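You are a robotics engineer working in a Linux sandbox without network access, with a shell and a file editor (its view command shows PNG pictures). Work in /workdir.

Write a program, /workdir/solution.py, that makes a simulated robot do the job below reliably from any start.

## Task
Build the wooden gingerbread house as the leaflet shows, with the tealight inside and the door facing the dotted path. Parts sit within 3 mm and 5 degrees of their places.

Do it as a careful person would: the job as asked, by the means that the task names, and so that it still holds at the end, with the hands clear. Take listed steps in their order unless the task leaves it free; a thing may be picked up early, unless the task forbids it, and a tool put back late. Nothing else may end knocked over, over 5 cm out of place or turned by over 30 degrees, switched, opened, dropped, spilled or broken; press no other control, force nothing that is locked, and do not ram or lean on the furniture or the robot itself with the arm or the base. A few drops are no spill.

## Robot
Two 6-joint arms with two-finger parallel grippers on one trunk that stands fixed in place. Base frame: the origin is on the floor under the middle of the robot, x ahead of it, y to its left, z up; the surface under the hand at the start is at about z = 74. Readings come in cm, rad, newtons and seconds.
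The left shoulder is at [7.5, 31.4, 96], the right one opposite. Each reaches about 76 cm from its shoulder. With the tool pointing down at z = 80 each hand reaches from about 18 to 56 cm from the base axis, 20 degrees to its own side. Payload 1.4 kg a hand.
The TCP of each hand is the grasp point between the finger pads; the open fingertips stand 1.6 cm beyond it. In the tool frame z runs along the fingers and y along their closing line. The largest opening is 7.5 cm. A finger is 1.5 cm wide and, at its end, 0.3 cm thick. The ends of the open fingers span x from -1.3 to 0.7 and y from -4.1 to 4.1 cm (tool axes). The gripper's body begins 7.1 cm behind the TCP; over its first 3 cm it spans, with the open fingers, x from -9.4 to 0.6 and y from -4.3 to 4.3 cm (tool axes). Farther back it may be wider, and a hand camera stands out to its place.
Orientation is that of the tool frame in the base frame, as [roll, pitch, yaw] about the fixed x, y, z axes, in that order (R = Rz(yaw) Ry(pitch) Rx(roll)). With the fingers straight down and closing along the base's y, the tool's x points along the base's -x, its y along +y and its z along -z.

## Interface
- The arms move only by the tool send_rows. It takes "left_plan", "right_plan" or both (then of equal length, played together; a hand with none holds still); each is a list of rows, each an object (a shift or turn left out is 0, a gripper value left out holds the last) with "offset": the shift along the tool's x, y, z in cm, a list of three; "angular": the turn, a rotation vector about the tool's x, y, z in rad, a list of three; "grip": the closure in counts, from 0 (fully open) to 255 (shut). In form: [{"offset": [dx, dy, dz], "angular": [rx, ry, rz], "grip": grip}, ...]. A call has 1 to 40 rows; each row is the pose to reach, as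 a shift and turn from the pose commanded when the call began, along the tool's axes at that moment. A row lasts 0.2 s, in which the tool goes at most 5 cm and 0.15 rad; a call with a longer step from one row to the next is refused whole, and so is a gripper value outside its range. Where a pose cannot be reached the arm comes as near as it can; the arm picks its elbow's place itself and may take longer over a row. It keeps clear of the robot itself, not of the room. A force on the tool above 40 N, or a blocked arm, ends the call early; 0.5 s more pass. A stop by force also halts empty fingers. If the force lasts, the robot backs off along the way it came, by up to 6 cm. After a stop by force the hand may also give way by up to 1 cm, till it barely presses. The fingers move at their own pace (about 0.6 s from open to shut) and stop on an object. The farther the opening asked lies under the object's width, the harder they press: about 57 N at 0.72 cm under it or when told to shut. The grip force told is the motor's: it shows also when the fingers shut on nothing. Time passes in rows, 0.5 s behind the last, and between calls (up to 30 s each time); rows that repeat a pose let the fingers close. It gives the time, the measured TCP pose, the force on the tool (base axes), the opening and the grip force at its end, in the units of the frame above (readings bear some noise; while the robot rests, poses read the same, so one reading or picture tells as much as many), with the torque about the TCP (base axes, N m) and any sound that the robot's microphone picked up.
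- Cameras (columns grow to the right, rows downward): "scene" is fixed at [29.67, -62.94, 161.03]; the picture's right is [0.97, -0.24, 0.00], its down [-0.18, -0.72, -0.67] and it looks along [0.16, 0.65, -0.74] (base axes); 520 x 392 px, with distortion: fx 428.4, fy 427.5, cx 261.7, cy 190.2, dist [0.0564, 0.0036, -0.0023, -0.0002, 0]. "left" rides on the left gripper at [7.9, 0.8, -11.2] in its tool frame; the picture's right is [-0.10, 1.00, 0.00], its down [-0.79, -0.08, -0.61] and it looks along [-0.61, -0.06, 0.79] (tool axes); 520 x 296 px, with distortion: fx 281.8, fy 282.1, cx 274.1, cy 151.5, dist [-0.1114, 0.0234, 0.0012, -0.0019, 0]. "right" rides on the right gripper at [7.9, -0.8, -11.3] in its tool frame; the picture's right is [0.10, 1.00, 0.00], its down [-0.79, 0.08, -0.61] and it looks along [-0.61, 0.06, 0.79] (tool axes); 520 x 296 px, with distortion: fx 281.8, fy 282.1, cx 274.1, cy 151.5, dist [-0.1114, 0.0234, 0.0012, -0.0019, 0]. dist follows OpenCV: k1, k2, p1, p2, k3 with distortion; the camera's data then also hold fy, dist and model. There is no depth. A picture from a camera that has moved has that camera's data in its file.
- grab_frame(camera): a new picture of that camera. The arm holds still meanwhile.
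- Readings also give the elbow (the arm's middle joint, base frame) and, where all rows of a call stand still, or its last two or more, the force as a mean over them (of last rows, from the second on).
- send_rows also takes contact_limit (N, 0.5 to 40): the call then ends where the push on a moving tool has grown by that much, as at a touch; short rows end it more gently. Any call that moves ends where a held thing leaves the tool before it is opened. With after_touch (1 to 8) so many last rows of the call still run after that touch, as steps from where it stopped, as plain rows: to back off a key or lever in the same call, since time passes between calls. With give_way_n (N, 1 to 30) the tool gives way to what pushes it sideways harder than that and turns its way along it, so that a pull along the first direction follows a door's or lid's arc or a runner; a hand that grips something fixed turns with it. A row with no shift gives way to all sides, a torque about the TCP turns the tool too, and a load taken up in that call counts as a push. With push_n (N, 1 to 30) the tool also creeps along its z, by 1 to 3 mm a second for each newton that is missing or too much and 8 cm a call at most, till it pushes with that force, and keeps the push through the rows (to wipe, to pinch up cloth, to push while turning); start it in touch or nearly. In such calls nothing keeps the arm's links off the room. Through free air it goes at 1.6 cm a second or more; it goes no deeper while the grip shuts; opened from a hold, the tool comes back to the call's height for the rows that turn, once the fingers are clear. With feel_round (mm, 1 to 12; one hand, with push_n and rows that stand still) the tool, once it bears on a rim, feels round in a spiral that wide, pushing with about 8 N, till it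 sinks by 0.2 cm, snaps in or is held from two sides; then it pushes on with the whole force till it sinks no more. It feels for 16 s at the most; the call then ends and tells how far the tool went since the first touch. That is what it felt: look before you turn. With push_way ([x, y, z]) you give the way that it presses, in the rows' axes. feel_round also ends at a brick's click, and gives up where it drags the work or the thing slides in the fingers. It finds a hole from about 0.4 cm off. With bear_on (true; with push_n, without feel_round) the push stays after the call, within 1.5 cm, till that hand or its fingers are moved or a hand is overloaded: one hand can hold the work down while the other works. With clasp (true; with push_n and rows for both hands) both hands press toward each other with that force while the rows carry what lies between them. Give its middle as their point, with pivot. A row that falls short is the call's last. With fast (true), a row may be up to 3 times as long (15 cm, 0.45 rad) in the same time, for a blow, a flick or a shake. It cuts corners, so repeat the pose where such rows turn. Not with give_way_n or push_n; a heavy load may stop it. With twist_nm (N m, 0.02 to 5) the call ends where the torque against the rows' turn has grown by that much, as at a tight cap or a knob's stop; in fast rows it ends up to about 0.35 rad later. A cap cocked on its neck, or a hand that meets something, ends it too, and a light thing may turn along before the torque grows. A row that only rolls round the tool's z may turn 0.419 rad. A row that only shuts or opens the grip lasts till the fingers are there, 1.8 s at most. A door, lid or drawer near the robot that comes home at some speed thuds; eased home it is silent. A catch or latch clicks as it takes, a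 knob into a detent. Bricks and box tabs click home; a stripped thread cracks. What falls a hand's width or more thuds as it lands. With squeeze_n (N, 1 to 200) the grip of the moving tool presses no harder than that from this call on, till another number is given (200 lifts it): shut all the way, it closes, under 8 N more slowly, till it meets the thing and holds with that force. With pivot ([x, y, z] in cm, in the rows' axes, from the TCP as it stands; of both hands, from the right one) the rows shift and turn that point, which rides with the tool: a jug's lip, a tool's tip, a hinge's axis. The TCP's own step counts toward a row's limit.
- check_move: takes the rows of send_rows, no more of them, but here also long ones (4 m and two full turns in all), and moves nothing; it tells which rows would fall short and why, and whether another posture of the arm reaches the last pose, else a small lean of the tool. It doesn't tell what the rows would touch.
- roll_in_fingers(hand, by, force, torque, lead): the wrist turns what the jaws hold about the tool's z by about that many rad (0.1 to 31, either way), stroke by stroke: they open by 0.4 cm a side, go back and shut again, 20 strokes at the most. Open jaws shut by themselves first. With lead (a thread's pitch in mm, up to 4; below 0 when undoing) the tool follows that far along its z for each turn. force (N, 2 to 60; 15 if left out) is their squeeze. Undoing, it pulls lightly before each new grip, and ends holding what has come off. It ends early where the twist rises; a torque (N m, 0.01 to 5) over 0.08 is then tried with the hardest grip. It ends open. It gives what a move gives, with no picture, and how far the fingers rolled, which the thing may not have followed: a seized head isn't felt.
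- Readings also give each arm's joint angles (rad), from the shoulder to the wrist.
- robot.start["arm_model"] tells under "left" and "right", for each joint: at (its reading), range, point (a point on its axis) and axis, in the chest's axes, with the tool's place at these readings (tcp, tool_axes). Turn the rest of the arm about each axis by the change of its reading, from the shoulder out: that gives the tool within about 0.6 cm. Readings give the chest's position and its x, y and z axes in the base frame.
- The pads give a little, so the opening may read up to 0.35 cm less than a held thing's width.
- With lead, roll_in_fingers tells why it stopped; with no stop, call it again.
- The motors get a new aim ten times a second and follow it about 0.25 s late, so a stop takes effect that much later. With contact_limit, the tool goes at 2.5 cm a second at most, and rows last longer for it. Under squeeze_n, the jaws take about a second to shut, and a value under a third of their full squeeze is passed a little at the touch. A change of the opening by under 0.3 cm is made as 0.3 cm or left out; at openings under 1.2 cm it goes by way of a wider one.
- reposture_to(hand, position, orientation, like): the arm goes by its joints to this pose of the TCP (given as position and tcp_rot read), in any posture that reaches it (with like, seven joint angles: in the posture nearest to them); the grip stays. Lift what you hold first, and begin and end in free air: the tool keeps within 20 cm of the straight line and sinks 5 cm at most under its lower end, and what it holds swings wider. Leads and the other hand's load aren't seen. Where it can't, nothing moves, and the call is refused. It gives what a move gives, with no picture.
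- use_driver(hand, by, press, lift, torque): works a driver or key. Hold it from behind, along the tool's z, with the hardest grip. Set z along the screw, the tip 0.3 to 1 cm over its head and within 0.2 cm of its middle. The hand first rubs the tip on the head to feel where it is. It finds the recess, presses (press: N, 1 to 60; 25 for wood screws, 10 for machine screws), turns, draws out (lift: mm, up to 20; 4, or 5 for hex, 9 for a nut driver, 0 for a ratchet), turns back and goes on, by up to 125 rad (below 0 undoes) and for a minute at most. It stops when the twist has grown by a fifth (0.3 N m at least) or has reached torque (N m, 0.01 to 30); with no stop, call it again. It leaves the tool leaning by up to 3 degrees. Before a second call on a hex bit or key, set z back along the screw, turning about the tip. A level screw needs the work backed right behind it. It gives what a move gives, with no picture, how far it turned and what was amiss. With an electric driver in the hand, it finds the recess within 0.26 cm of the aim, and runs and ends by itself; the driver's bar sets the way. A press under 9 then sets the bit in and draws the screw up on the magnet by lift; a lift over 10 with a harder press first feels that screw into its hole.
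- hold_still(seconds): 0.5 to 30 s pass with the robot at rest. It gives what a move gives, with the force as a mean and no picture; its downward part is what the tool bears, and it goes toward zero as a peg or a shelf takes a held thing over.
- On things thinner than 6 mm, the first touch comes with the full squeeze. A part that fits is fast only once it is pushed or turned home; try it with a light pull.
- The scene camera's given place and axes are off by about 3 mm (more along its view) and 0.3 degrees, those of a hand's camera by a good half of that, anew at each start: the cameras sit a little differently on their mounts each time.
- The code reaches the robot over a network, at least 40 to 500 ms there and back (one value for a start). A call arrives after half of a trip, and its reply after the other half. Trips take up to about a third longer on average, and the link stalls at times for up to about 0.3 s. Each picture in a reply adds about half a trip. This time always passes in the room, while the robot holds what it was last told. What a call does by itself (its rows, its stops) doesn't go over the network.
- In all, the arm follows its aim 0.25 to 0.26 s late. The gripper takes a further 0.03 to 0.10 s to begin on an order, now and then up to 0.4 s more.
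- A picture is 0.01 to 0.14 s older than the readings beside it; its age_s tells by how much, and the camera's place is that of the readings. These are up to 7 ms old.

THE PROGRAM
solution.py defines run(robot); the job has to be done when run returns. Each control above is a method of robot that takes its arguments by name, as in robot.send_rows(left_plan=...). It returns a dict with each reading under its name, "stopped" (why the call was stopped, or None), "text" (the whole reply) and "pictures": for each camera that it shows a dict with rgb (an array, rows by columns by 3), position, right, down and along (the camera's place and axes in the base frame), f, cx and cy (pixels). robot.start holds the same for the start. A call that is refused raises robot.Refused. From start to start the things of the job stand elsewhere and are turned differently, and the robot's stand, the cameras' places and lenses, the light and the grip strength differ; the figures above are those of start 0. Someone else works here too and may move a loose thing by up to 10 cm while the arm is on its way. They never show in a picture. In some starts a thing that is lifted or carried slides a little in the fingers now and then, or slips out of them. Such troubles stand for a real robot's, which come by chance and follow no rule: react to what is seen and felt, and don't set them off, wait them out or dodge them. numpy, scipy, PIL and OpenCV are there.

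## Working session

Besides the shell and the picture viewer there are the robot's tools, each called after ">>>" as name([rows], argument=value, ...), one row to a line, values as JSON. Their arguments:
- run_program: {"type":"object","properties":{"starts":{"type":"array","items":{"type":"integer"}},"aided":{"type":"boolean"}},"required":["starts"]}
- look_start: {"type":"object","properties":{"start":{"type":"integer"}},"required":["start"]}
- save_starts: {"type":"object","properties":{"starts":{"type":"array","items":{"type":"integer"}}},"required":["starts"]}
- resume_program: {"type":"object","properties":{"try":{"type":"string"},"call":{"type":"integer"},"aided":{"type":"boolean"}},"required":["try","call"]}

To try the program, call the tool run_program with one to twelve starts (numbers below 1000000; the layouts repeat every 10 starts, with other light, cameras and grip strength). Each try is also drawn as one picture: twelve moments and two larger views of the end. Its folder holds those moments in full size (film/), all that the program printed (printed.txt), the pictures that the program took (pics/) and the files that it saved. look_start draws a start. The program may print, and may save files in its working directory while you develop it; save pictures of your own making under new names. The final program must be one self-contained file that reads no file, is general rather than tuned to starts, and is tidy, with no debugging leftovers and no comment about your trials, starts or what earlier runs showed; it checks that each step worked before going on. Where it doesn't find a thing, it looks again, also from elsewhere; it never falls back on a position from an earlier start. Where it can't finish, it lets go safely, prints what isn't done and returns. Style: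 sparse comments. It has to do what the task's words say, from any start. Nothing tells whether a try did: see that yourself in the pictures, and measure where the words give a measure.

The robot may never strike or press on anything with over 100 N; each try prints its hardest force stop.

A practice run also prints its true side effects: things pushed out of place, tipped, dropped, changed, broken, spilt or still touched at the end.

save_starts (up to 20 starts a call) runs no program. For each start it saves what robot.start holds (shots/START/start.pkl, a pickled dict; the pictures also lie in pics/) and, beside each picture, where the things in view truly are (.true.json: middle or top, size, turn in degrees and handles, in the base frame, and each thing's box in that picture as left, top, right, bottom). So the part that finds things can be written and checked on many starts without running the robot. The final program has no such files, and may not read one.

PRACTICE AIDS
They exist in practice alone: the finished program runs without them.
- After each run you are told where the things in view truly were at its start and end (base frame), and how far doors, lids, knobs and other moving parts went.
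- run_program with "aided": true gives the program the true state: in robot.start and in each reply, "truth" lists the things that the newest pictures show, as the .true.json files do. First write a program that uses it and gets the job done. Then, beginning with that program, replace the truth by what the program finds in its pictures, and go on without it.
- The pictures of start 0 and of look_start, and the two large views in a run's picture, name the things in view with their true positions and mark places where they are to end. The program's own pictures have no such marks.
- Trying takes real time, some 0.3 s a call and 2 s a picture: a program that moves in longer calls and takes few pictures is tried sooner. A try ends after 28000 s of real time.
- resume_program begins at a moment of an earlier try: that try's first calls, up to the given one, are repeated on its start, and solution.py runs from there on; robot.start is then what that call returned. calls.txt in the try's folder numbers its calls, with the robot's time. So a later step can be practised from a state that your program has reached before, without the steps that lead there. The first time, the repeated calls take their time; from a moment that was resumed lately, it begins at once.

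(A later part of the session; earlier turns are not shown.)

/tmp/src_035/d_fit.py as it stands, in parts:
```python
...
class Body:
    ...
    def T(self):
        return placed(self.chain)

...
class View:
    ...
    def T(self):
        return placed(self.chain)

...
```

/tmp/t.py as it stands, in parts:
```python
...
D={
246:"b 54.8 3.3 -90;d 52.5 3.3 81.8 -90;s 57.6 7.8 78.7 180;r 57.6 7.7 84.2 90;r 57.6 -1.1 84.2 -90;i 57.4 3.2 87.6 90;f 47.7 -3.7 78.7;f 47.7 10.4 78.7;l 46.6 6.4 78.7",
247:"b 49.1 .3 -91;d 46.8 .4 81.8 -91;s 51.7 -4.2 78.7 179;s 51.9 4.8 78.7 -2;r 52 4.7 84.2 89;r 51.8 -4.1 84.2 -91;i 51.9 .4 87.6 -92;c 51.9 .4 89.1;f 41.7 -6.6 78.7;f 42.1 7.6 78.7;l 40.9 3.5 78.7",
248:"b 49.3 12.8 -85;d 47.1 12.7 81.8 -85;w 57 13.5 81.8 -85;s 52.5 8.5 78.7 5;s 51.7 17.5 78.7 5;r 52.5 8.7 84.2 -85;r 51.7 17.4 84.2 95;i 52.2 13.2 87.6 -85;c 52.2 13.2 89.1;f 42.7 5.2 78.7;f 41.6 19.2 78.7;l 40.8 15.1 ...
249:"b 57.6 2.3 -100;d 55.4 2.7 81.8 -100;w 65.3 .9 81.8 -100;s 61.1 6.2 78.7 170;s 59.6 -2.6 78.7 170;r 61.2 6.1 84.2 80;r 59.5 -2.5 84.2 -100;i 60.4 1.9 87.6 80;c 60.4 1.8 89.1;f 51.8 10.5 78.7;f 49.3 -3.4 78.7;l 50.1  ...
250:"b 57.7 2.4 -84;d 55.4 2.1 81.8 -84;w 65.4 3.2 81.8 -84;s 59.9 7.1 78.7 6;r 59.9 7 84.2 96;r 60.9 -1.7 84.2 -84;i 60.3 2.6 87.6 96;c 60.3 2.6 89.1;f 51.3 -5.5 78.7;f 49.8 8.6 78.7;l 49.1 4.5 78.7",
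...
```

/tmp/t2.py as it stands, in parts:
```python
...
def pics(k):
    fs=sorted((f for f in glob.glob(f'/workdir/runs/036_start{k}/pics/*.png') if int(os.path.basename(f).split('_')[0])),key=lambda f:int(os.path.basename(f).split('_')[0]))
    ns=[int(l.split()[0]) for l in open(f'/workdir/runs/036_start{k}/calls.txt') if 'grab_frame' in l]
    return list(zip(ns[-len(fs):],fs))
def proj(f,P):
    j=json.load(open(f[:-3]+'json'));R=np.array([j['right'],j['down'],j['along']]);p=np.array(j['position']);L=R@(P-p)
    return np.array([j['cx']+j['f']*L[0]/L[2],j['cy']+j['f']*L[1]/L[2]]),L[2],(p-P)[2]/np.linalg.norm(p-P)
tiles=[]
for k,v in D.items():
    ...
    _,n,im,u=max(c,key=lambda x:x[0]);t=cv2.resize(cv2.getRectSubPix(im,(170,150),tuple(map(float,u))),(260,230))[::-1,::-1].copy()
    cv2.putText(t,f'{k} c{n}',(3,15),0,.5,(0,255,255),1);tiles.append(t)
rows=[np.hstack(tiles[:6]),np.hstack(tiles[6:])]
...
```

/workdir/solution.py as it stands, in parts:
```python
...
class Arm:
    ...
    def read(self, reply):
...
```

```bash
cd /workdir; ls runs | tail -14; cat /tmp/t.py | head -60; cat /tmp/run.sh; ls runs/036_start246 runs/036_start246/film; ls runs/036_start246/pics | head; ls runs/036_start246/pics | wc -l; head -30 runs/036_start246/calls.txt
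```

```text
035_start244
035_start245
036_start246
036_start247
036_start248
036_start249
036_start250
036_start251
036_start252
036_start253
036_start254
036_start255
036_start257
036_start260
import numpy as np,cv2,glob,os
D={
246:"b 54.8 3.3 -90;d 52.5 3.3 81.8 -90;s 57.6 7.8 78.7 180;r 57.6 7.7 84.2 90;r 57.6 -1.1 84.2 -90;i 57.4 3.2 87.6 90;f 47.7 -3.7 78.7;f 47.7 10.4 78.7;l 46.6 6.4 78.7",
247:"b 49.1 .3 -91;d 46.8 .4 81.8 -91;s 51.7 -4.2 78.7 179;s 51.9 4.8 78.7 -2;r 52 4.7 84.2 89;r 51.8 -4.1 84.2 -91;i 51.9 .4 87.6 -92;c 51.9 .4 89.1;f 41.7 -6.6 78.7;f 42.1 7.6 78.7;l 40.9 3.5 78.7",
248:"b 49.3 12.8 -85;d 47.1 12.7 81.8 -85;w 57 13.5 81.8 -85;s 52.5 8.5 78.7 5;s 51.7 17.5 78.7 5;r 52.5 8.7 84.2 -85;r 51.7 17.4 84.2 95;i 52.2 13.2 87.6 -85;c 52.2 13.2 89.1;f 42.7 5.2 78.7;f 41.6 19.2 78.7;l 40.8 15.1 78.7",
249:"b 57.6 2.3 -100;d 55.4 2.7 81.8 -100;w 65.3 .9 81.8 -100;s 61.1 6.2 78.7 170;s 59.6 -2.6 78.7 170;r 61.2 6.1 84.2 80;r 59.5 -2.5 84.2 -100;i 60.4 1.9 87.6 80;c 60.4 1.8 89.1;f 51.8 10.5 78.7;f 49.3 -3.4 78.7;l 50.1 6.7 78.7",
250:"b 57.7 2.4 -84;d 55.4 2.1 81.8 -84;w 65.4 3.2 81.8 -84;s 59.9 7.1 78.7 6;r 59.9 7 84.2 96;r 60.9 -1.7 84.2 -84;i 60.3 2.6 87.6 96;c 60.3 2.6 89.1;f 51.3 -5.5 78.7;f 49.8 8.6 78.7;l 49.1 4.5 78.7",
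251:"b 52.3 2.9 -96;d 50.1 3.2 81.8 -96;w 60 2 81.8 -96;s 54.5 -1.9 78.7 173;s 55.6 7.1 78.7 -7;r 55.5 7 84.2 84;r 54.5 -1.7 84.2 -96;i 55.2 2.7 87.6 84;c 55.2 2.7 89.1;f 46 10.8 78.7;f 44.4 -3.3 78.7;l 44.4 6.8 78.7",
252:"b 54.5 2.6 -101;d 52.3 3 81.8 -101;s 58 6.4 78.7 -11;r 58.1 6.3 84.2 79;r 56.4 -2.2 84.2 -101;i 57.3 1.9 87.6 79;c 57.2 1.9 89.1;f 48.7 10.8 78.7;f 46.2 -3.1 78.7;l 46.9 7 78.7",
253:"b 50.6 2.1 -86;d 48.3 2 81.8 -86;w 58.3 2.7 81.8 -86;s 53 6.8 78.7 -176;s 53.7 -2.2 78.7 4;r 52.9 6.7 84.2 94;r 53.6 -2 84.2 -86;i 53.4 2.3 87.6 94;c 53.4 2.3 89.1;f 44 -5.5 78.7;f 42.9 8.7 78.7;l 42.1 4.5 78.7",
254:"b 57.1 3.1 -85;d 54.9 2.9 81.8 -85;s 59.5 7.8 78.7 5;r 59.5 7.7 84.2 95;r 60.1 -1 84.2 -85;i 60 3.4 87.6 -85;c 60 3.4 89.1;f 50.6 -4.6 78.7;f 49.3 9.5 78.7;l 48.7 5.4 78.7",
255:"b 50.4 3.5 -92;d 48.1 3.5 81.8 -92;w 58.1 3.2 81.8 -92;s 53.3 7.8 78.7 -2;r 53.2 7.7 84.2 88;r 52.9 -1 84.2 -92;i 53 3.4 87.6 -91;c 53 3.3 89.1;f 43.5 10.8 78.7;f 43 -3.4 78.7;l 42.2 6.7 78.7",
257:"b 49.1 .3 -91;d 46.8 .4 81.8 -91;s 51.9 4.7 78.7 -1;r 52 4.7 84.2 89;r 51.7 -4.1 84.2 -91;i 52 .3 87.6 -92;c 52 .3 89.1;f 42.1 7.6 78.7;f 41.8 -6.6 78.7;l 40.9 3.5 78.7",
260:"b 57.7 2.4 -84;d 55.5 2.1 81.8 -84;w 65.4 3.2 81.8 -84;s 60 7.1 78.7 6;r 60.1 7 84.2 96;r 60.9 -1.7 84.2 -84;i 60.5 2.5 87.6 96;c 60.4 2.5 89.1;f 51.3 -5.5 78.7;f 49.8 8.6 78.7;l 49.1 4.5 78.7"}
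rx=4.58*np.cos(np.radians(40))+1.2*np.sin(np.radians(40))
N=dict(d=[(0,-5)],w=[(0,5)],s=[(4.5,0),(-4.5,0)],r=[(rx,0),(-rx,0)],i=[(0,0)],c=[(0,0)],f=[(7.11,-9.91),(-7.11,-9.91)],l=[(-3,-11)])
for k,v in D.items():
    it=[x.split() for x in v.split(';')];bx,by,a=map(float,it[0][1:]);e=np.exp(1j*np.radians(a));o=bx+1j*by+2.75j*e
    er=[(min(abs((float(x[1])+1j*float(x[2])-o)/e-complex(*n)) for n in N[x[0]]),x[0]) for x in it[1:]]
    an=max(abs((float(x[4])-a+45)%90-45) for x in it[1:] if len(x)>4)
    calls=open(glob.glob(f'/workdir/runs/036_start{k}/calls.txt')[0]).read().splitlines()
    print(k,'worst %.1f mm (%s), %d deg'%(max(er)[0]*10,max(er)[1],an),'| interrupted:',[c.split()[0] for c in calls[2:] if 'reposture' in c],'| printed:',repr(open(f'/workdir/runs/036_start{k}/printed.txt').read()))
ims=[]
for k in D:
    fs=sorted(glob.glob(f'/workdir/runs/036_start{k}/film/*.png'));im=cv2.imread(fs[-1]);h,w=im.shape[:2]
    im=cv2.resize(im,(390,294));cv2.putText(im,str(k),(3,15),0,.5,(0,255,255),1);ims.append(im)
cv2.imwrite('/tmp/m.png',np.vstack([np.hstack(ims[i:i+4]) for i in range(0,12,4)]))
#!/bin/bash
cd /workdir; export OMP_NUM_THREADS=1 OPENBLAS_NUM_THREADS=1; python -c "import sys;sys.argv=sys.argv[1:];exec(open(sys.argv[0]).read())" "$@"
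runs/036_start246:
calls.txt
film
film.png
pics
printed.txt
solution.py

runs/036_start246/film:
00_0s.png
01_66s.png
02_110s.png
03_177s.png
04_254s.png
05_397s.png
06_556s.png
07_807s.png
08_943s.png
09_1167s.png
10_1363s.png
11_1595s.png
000_left.json
000_left.png
000_right.json
000_right.png
000_scene.json
000_scene.png
005_left.json
005_left.png
008_right.json
008_right.png
650
1 0.8 s reposture_to
2 1.7 s reposture_to
3 5.1 s send_rows
4 5.2 s grab_frame
5 11.4 s send_rows
6 11.6 s grab_frame
7 17.6 s send_rows
8 17.8 s grab_frame
9 23.6 s send_rows
10 23.8 s grab_frame
11 27.0 s grab_frame
12 42.7 s send_rows
13 42.8 s grab_frame
14 51.4 s send_rows
15 51.5 s grab_frame
16 57.9 s send_rows
17 58.0 s grab_frame
18 61.8 s send_rows
19 62.0 s grab_frame
20 66.2 s send_rows
21 66.3 s grab_frame
22 68.8 s send_rows
23 74.3 s send_rows
24 74.4 s grab_frame
25 78.2 s send_rows
26 78.3 s grab_frame
27 83.5 s send_rows
28 83.7 s grab_frame
29 87.2 s send_rows
30 90.1 s send_rows
```

```bash
cd /workdir; grep -n "^def \|^class \|^    def " solution.py | head -200; sed -n '/^def run/,$p' solution.py
```

```text
18:def unit(v):
22:def skew(v):
26:def turn(vector):
30:def turn_of(R):
34:def pose(R=np.eye(3), p=(0, 0, 0)):
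40:def shift(x=0, y=0, z=0):
44:def spin(axis, degrees):
48:def inv(T):
52:def apply(T, points):
56:def gap(A, B):
61:def offset(A, B):
67:def sizes(six):
71:def within(goal, T, tolerance, share=1.):
75:def nudged(T, step):
79:def heading(T):
85:class Block:
88:    def __init__(self, points, colour, paint=(), hole=None):
94:    def cast(self, origin, R, rays):
105:    def distance(self, points):
109:class Turned:
112:    def __init__(self, z0, z1, r0, r1, colour, paint=(), hole=None, at=(0, 0), belly=None):
120:    def cast(self, origin, R, rays):
139:    def distance(self, points):
146:def box(x, y, z, colour, **more):
150:def ball(z, r, colour, **more):
154:class Lens:
158:    def __init__(self, picture):
168:    def of(cls, picture):
174:    def rays(self, pixels):
178:    def pixels(self, points):
188:    def window(self, points, margin):
196:def draw(lens, camera, bodies, window=None):
243:def stroke(x, z, a, b, r):
249:def disc(height, r, dye):
253:def bands(heights, half, dye):
257:def windows(cx, cz, hx, hz, frame):
258:    def panes(x, y, z):
265:def beads(first, count, r, dye):
269:def plate(outline, **more):
273:def post(sx, sy):
274:    def stripes(x, y, z):
279:    def upright(x, y, **more):
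286:def base_shape():
287:    def dots(cx, cy):
300:def gable_shape(paint):
301:    def tab(half, length):
312:def snowflake(x, y, z):
318:def arch(r, dye):
322:def scallops(x, y, z):
357:def finger_shape(side):
372:def hand_balls(width, lens):
396:class Frame:
399:    def __init__(self, T, spread=None):
403:    def loosen(self, spread, prior=None):
410:    def step(self, by):
413:    def moved(self):
417:def placed(chain):
424:class Body:
427:    def __init__(self, solids, *chain, tracked=True, margin=0):
432:    def T(self):
435:    def corners(self):
439:class View:
440:    def __init__(self, picture, *chain):
446:    def T(self):
449:    def pixels(self, points):
453:def sampled(image, spots):
458:class Edges:
461:    def __init__(self, view, bodies, most=350):
511:    def points(self):
515:    def match(self, reach):
537:    def misses(self):
540:    def slopes(self, frames, way=None):
556:    def likeness(self, frame, steps, width):
570:def edge_sets(views, bodies):
575:def hunt(views, bodies, frame, count=2500):
587:def fit(views, bodies, rounds=((8, 5), (4, 2.5), (2,))):
603:def settle(frames, sets, scale):
627:def about(axis, angle):
632:def aimed(yaw=0, pitch=0, roll=0, twist=0):
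637:class Linkage:
640:    def __init__(self, start, side):
658:    def frames(self, q):
669:    def tool(self, q):
675:    def joints(self, T):
692:    def slopes(self, q):
699:class Trouble(Exception):
703:def eased(count):
708:def camera_pose(picture):
713:class Arm:
724:    def __init__(self, robot, side):
744:    def read(self, reply):
758:    def anchor(self):
768:    def T(self):
772:    def play(self):
775:    def zeros(self):
778:    def pose_at(self, q):
781:    def joints_for(self, T):
784:    def post(self, swing, reach, height, pitch, roll=0, twist=0):
789:    def ease(self, q):
796:    def slopes(self, q):
802:    def expect(self):
807:    def learn(self):
813:    def balls(self, q, width, laden=True):
825:    def bodies(self, q=None):
836:    def find_mount(self, pictures):
846:    def send(self, aims, **row):
867:    def has_lost(self):
870:    def follow(self, path, free=True):
884:    def travel(self, stops):
895:    def slide(self, goal, pace=.6, free=True):
906:    def motion(self, point):
912:    def dip(self, point, way):
919:    def turn_by(self, step, free=True):
923:    def press(self, point, force):
930:    def nudge(self, riding, goal, tolerance):
949:    def reach(self, riding, goal, tolerance):
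957:    def withdraw(self):
962:    def release(self):
967:    def jaws(self, width):
993:def opening(name):
997:def period(name):
1002:def tipped(degrees):
1007:def grip_on(part, taken):
1013:class Grips:
1016:    def __init__(self, name):
1040:    def pair(self, first, second):
1048:def pinched(name, T):
1055:def filling(solids):
1062:def clearances(centres, radii, bodies, enough=2.5):
1068:    def around(corners, points, reach):
1081:def roominess(arm, q, width, bodies):
1089:def grip_scores(arm, name, tools, lift, bodies):
1102:def tucked(arm, swing):
1107:def route(arm, goal, bodies, wanted):
1113:    def clear(path):
1132:    def passable(a, b):
1154:def on_table(spots):
1161:def spot_of(T):
1165:class Backdrop:
1168:    def __init__(self, view, bodies):
1178:def shades(rgb):
1182:class Search:
1187:    def __init__(self, pieces, is_round=False):
1193:    def pattern(self, azimuth, slope):
1206:    def compare(self, backdrop, spots, count=500):
1224:    def scores(self, backdrop, spots, count=500):
1228:    def best(self, backdrop, region, most=3):
1250:def agreement(seen, wanted, free):
1268:class Thing(Body):
1271:    def __init__(self, name):
1276:    def put(self, under, play, home=None):
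1281:    def lay(self, play):
1286:def share(things):
1290:def confirmed(things):
1294:class Room:
1297:    def __init__(self, robot):
1308:    def all(self, *names):
1311:    def riders(self, *carriers):
1314:    def loose(self):
1317:    def other(self, arm):
1320:    def fixed(self, *left_out):
1324:    def bodies(self, *left_out):
1328:    def view(self, arm):
1337:    def look(self, *arms):
1346:    def study(self, views):
1366:    def backup(self):
1372:    def follow_slip(self, views, part):
1384:    def sort_gables(self, views):
1396:    def search(self, thing):
1399:    def gone(self, views, thing):
1412:    def seek(self, views, thing):
1438:def grip_tolerance(name):
1442:def fit_tolerance(name):
1448:def sits(name, place, T, slack=1.):
1452:def could_meet(things, centres, radii):
1459:def knowledge(picture, camera, part, bodies):
1470:class Job(Room):
1471:    def __init__(self, robot):
1477:    def move(self, arm, q, widths=(2, 1)):
1489:    def park(self, arm):
1493:    def set_jaws(self, arm, width):
1498:    def go(self, arm, q):
1509:    def approach(self, arm, q, focus):
1526:    def turn_to(self, arm, things, focus, near):
1540:    def align(self, arm, riding, goal, tolerance, eyes):
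1551:    def sight(self, arm):
1561:    def begin(self):
1577:    def posts(self, arm, focus, slopes, distances, obstacles, room=3.5):
1586:    def scan(self, x, y):
1597:    def survey(self):
1611:    def watch(self, arm, part, hover, seat, elsewhere):
1647:    def lift_of(self, part):
1652:    def taking(self, arm, part):
1657:    def fetch(self, name, end, drop, relays=2):
1681:    def relay(self, first, last, least):
1708:    def stand_off(self, arm, tool):
1714:    def pick(self, arm, part, taken):
1737:    def face(self, arm, seat, drop):
1745:    def set_down(self, arm, spot):
1759:    def put_back(self, arm):
def run(robot):
    job = Job(robot)
    try:
        job.begin()
        for step in STEPS:
            job.build(*step)
    except Trouble as trouble:
        print(f'Stopped: {trouble}. Not in place:', ', '.join(step[0] for step in STEPS[len(job.built):]))
    job.leave()
```

```bash
cd /workdir; sed -n '/^STEPS/,/^$/p' solution.py; cat > /tmp/t3.py <<'E'
exec(open('/tmp/t2.py').read().split("tiles=[]")[0])
def tile(k,P,lo,hi,size,key):
    c=[]
    for n,f in pics(k):
        if not lo<n<hi or 'scene' in f: continue
        u,z,el=proj(f,P)
        if z>8 and 60<u[0]<460 and 50<u[1]<246:
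            im=cv2.imread(f);w=cv2.getRectSubPix(im,(24,24),tuple(map(float,u)))
            c.append((key(n,el,w),n,im,u,z))
    _,n,im,u,z=max(c,key=lambda x:x[0]);s=int(size*282/z)
    t=cv2.resize(cv2.getRectSubPix(im,(s,s),tuple(map(float,u))),(260,260))[::-1,::-1].copy()
    cv2.putText(t,f'{k} c{n}',(3,15),0,.5,(0,255,255),1);return t
A=[];B=[]
for k,v in D.items():
    bx,by,a=map(float,v.split(';')[0].split()[1:]);o=bx+1j*by+2.75j*np.exp(1j*np.radians(a))
    A.append(tile(k,np.array([o.real,o.imag,77]),60,115,15,lambda n,el,w:el+(w.mean()>90)*1+.003*n))
    last=pics(k)[-1][0]
    B.append(tile(k,np.array([o.real,o.imag,86]),last-130,last+1,20,lambda n,el,w:(w.mean()>60)*1+.003*n))
cv2.imwrite('/tmp/m.png',np.vstack([np.hstack(A[:6]),np.hstack(A[6:]),np.hstack(B[:6]),np.hstack(B[6:])]))
E
/tmp/run.sh /tmp/t3.py
```

```text
STEPS = [('tealight', shift(z=FLOOR), .55),
         *(('side wall', shift(side * HALF_WIDTH, 0, FLOOR) @ spin(EZ, 90), 6) for side in SIDES),
         ('window gable', shift(0, HALF_LENGTH, FLOOR), 6), ('door gable', shift(0, -HALF_LENGTH, FLOOR), 6),
         *(('roof panel', shift(z=FLOOR + APEX) @ spin(EZ, yaw) @ spin(EY, SLOPE) @ shift(4.58), 1.1)
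           for yaw in (0, 180)),
         ('ridge bar', shift(z=RIDGE), 1.55), ('chimney', shift(z=RIDGE + 1.05), 1.4),
         ('lamp post', shift(*LAMP_PEG, FLOOR), 1.25), *(('fir', shift(*at, FLOOR), 1.25) for at in FIR_PEGS)]
# Where the fingertips end on each part, and how wide it is there.
PINCH = {'tealight': (.75, 3.75), 'side wall': (3.8, .6), 'window gable': (10.7, .58), 'door gable': (10.7, .58),
         'roof panel': (.8, 1.85), 'ridge bar': (1.25, .96), 'chimney': (1.3, 2.58), 'fir': (1.2, 3.2),
         'lamp post': (.55, 2.2)}
BACK_OFF, NO_MARGIN, MOST_TIP = 3.5, -.3, 7
```

View /tmp/m.png

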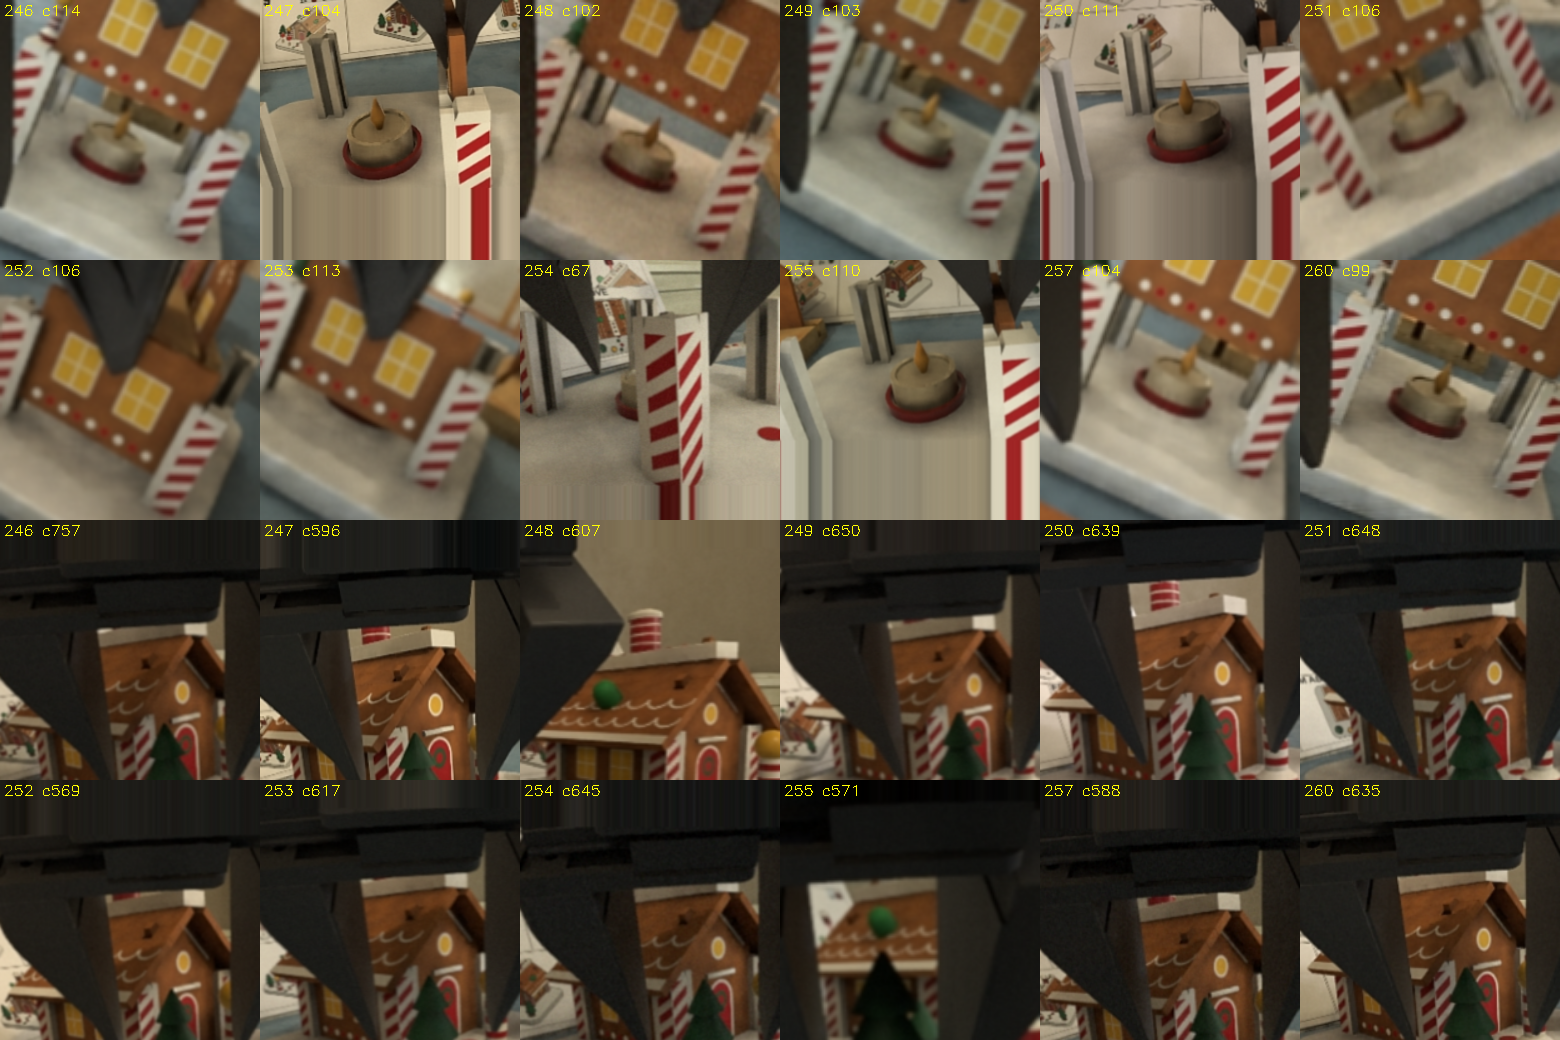

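View /workdir/runs/036_start246/film.png

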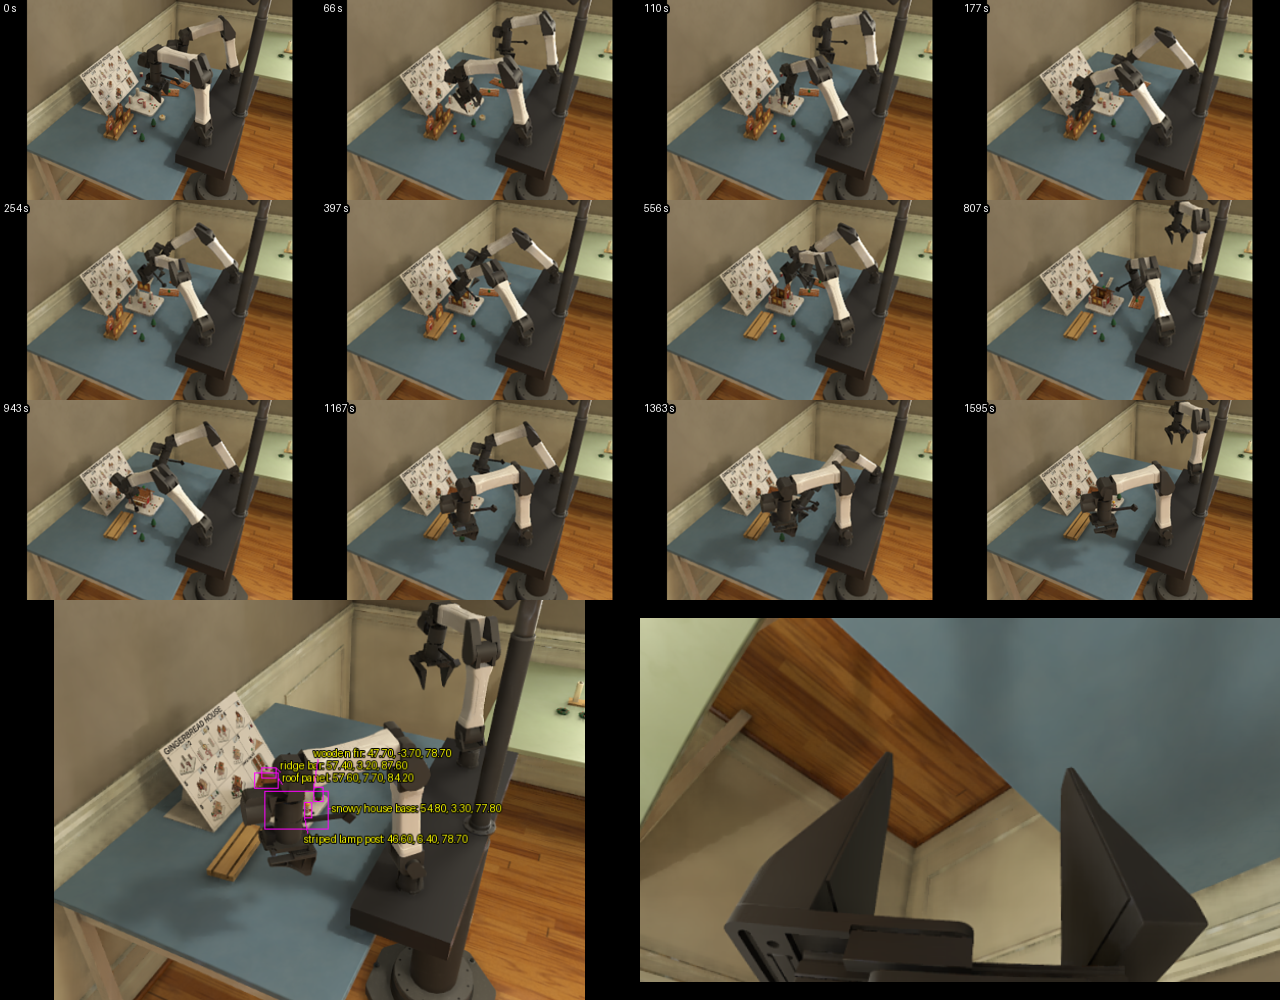

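```bash
cd /workdir; cat > /tmp/t4.py <<'E'
exec(open('/tmp/t2.py').read().split("tiles=[]")[0])
def row(k,zz,lo,hi,size):
    bx,by,a=map(float,D[k].split(';')[0].split()[1:]);o=bx+1j*by+2.75j*np.exp(1j*np.radians(a));P=np.array([o.real,o.imag,zz])
    c=[]
    for n,f in pics(k):
        if not lo<n<hi or 'scene' in f: continue
        u,z,el=proj(f,P)
        if z>8 and 40<u[0]<480 and 30<u[1]<266: c.append((n,f,u,z))
    c=[c[i] for i in np.linspace(0,len(c)-1,7).round().astype(int)];T=[]
    for n,f,u,z in c:
        s=int(size*282/z);t=cv2.resize(cv2.getRectSubPix(cv2.imread(f),(s,s),tuple(map(float,u))),(220,220))[::-1,::-1].copy()
        cv2.putText(t,f'{k} c{n}',(3,15),0,.5,(0,255,255),1);T.append(t)
    return np.hstack(T)
cv2.imwrite('/tmp/m.png',np.vstack([row(252,77,62,104,13),row(253,77,62,110,13),row(254,77,62,115,13),row(246,88,560,650,16),row(246,88,650,760,16)]))
E
/tmp/run.sh /tmp/t4.py
```

```text
(no output)
```

View /tmp/m.png

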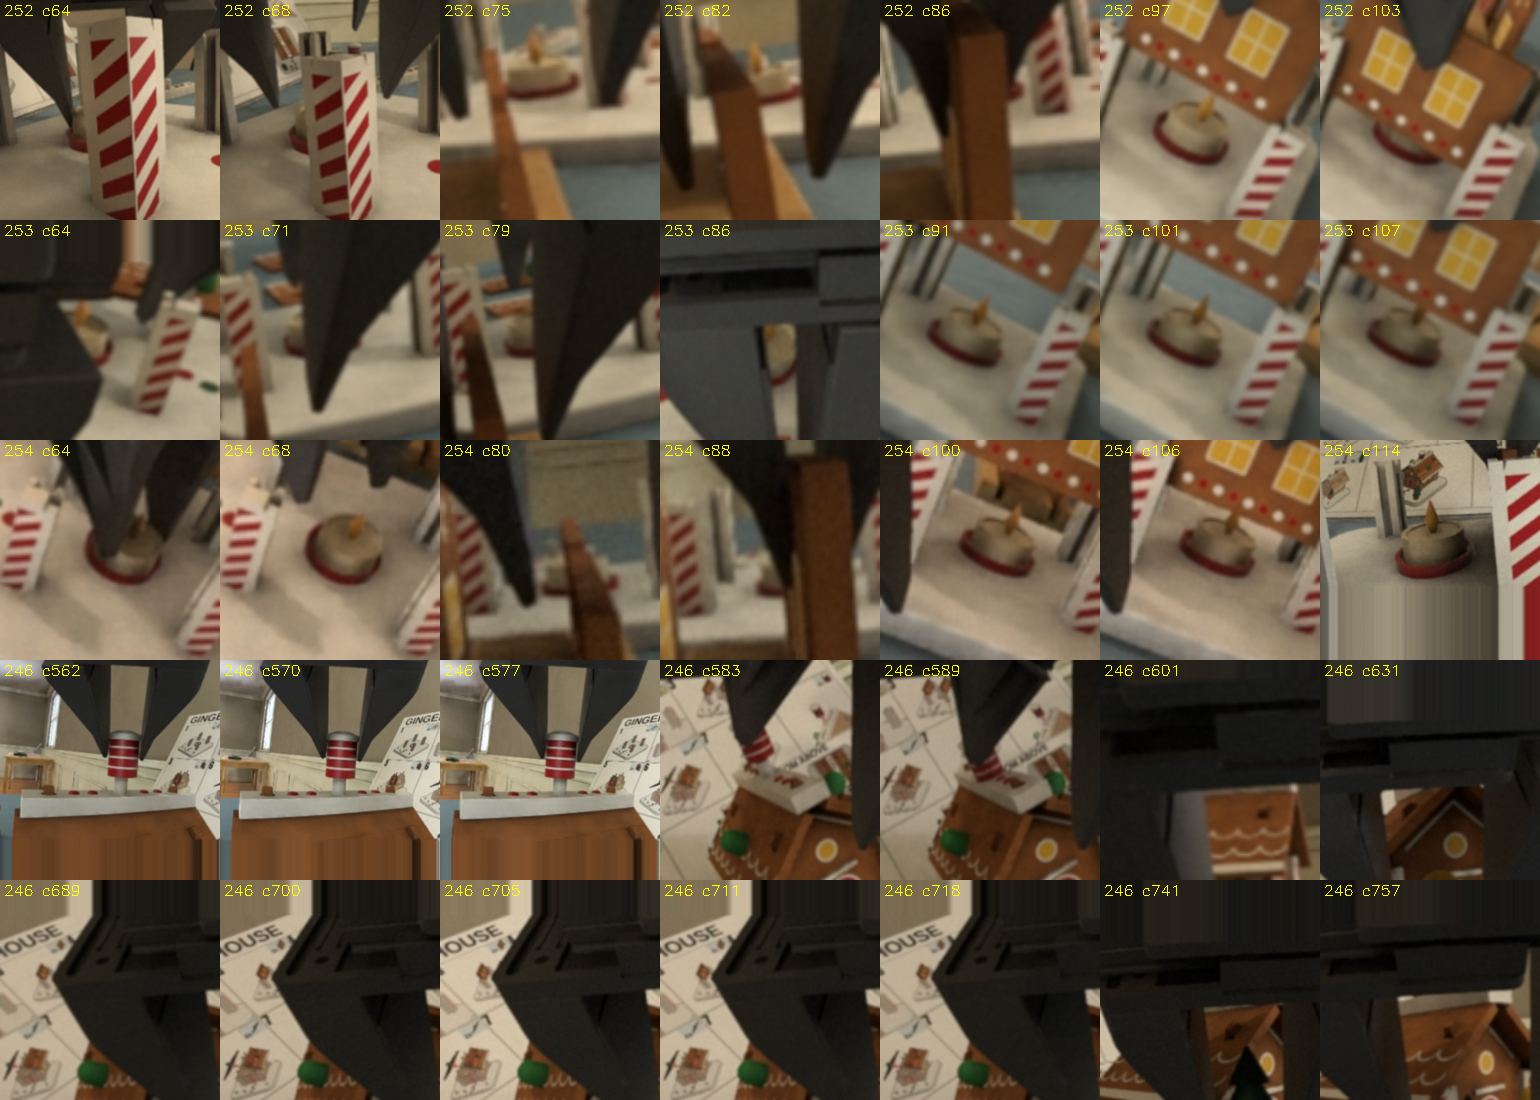

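```bash
cd /workdir; cat > /tmp/t5.py <<'E'
exec(open('/tmp/t2.py').read().split("tiles=[]")[0])
T=[]
for n,f in pics(246):
    if 586<n<612:
        im=cv2.imread(f);im=cv2.resize(im,(520,296))[::-1,::-1].copy();cv2.putText(im,f'246 c{n}',(3,15),0,.5,(0,255,255),1);T.append(im)
T=T[:9]+[0*T[0]]*(9-len(T[:9]))
cv2.imwrite('/tmp/m.png',np.vstack([np.hstack(T[i:i+3]) for i in (0,3,6)]))
E
/tmp/run.sh /tmp/t5.py; for d in runs/036_*; do cmp $d/solution.py solution.py; done; grep -n "open(\|truth\|imwrite\|pickle" solution.py
```

```text
(no output)
```

View /tmp/m.png

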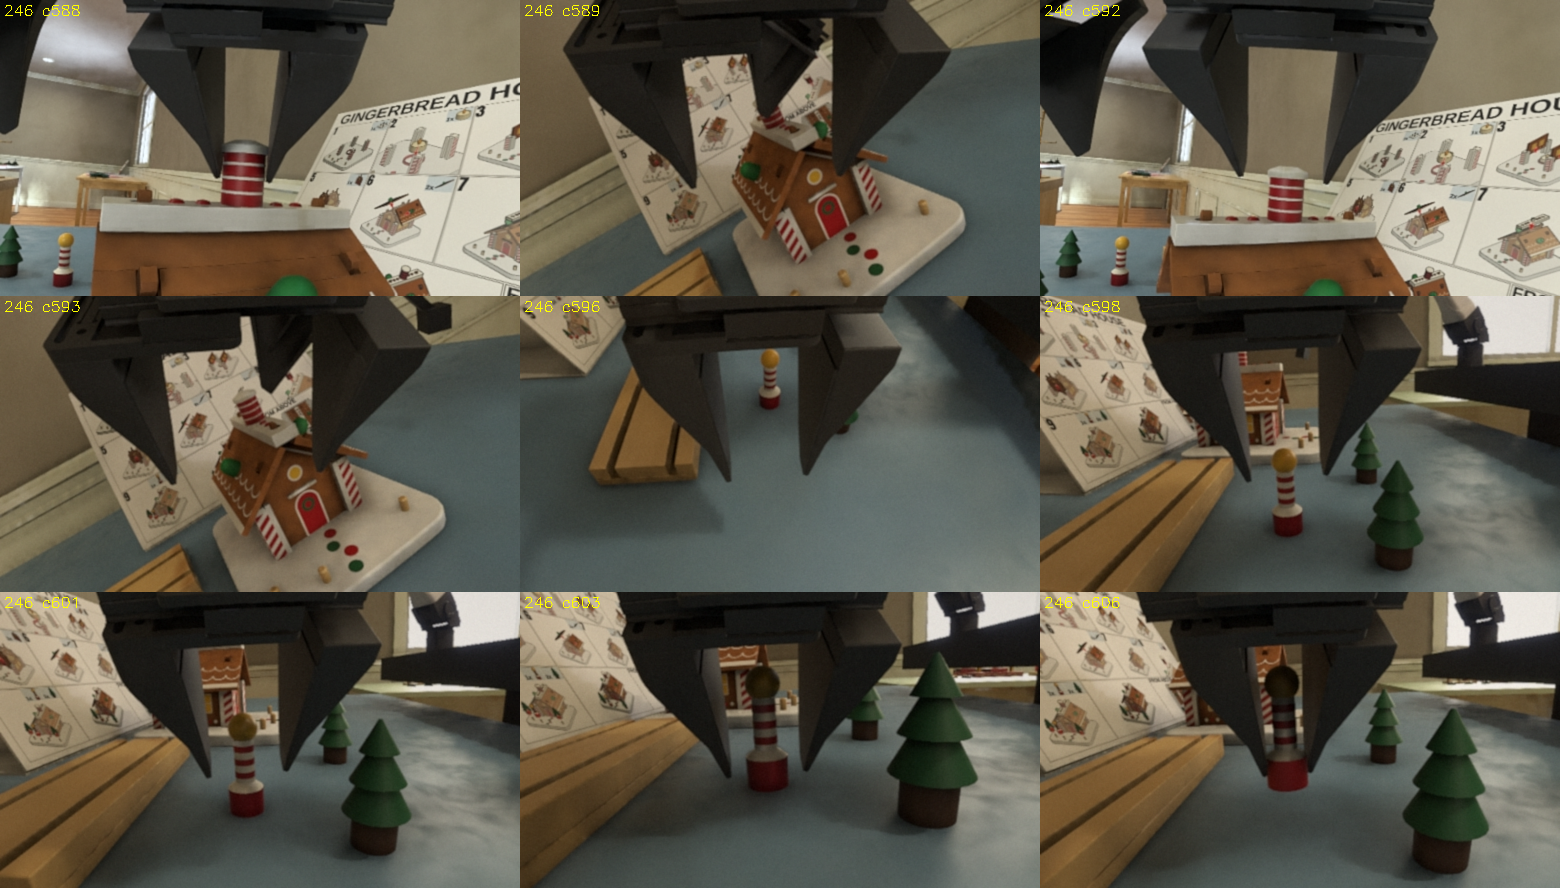

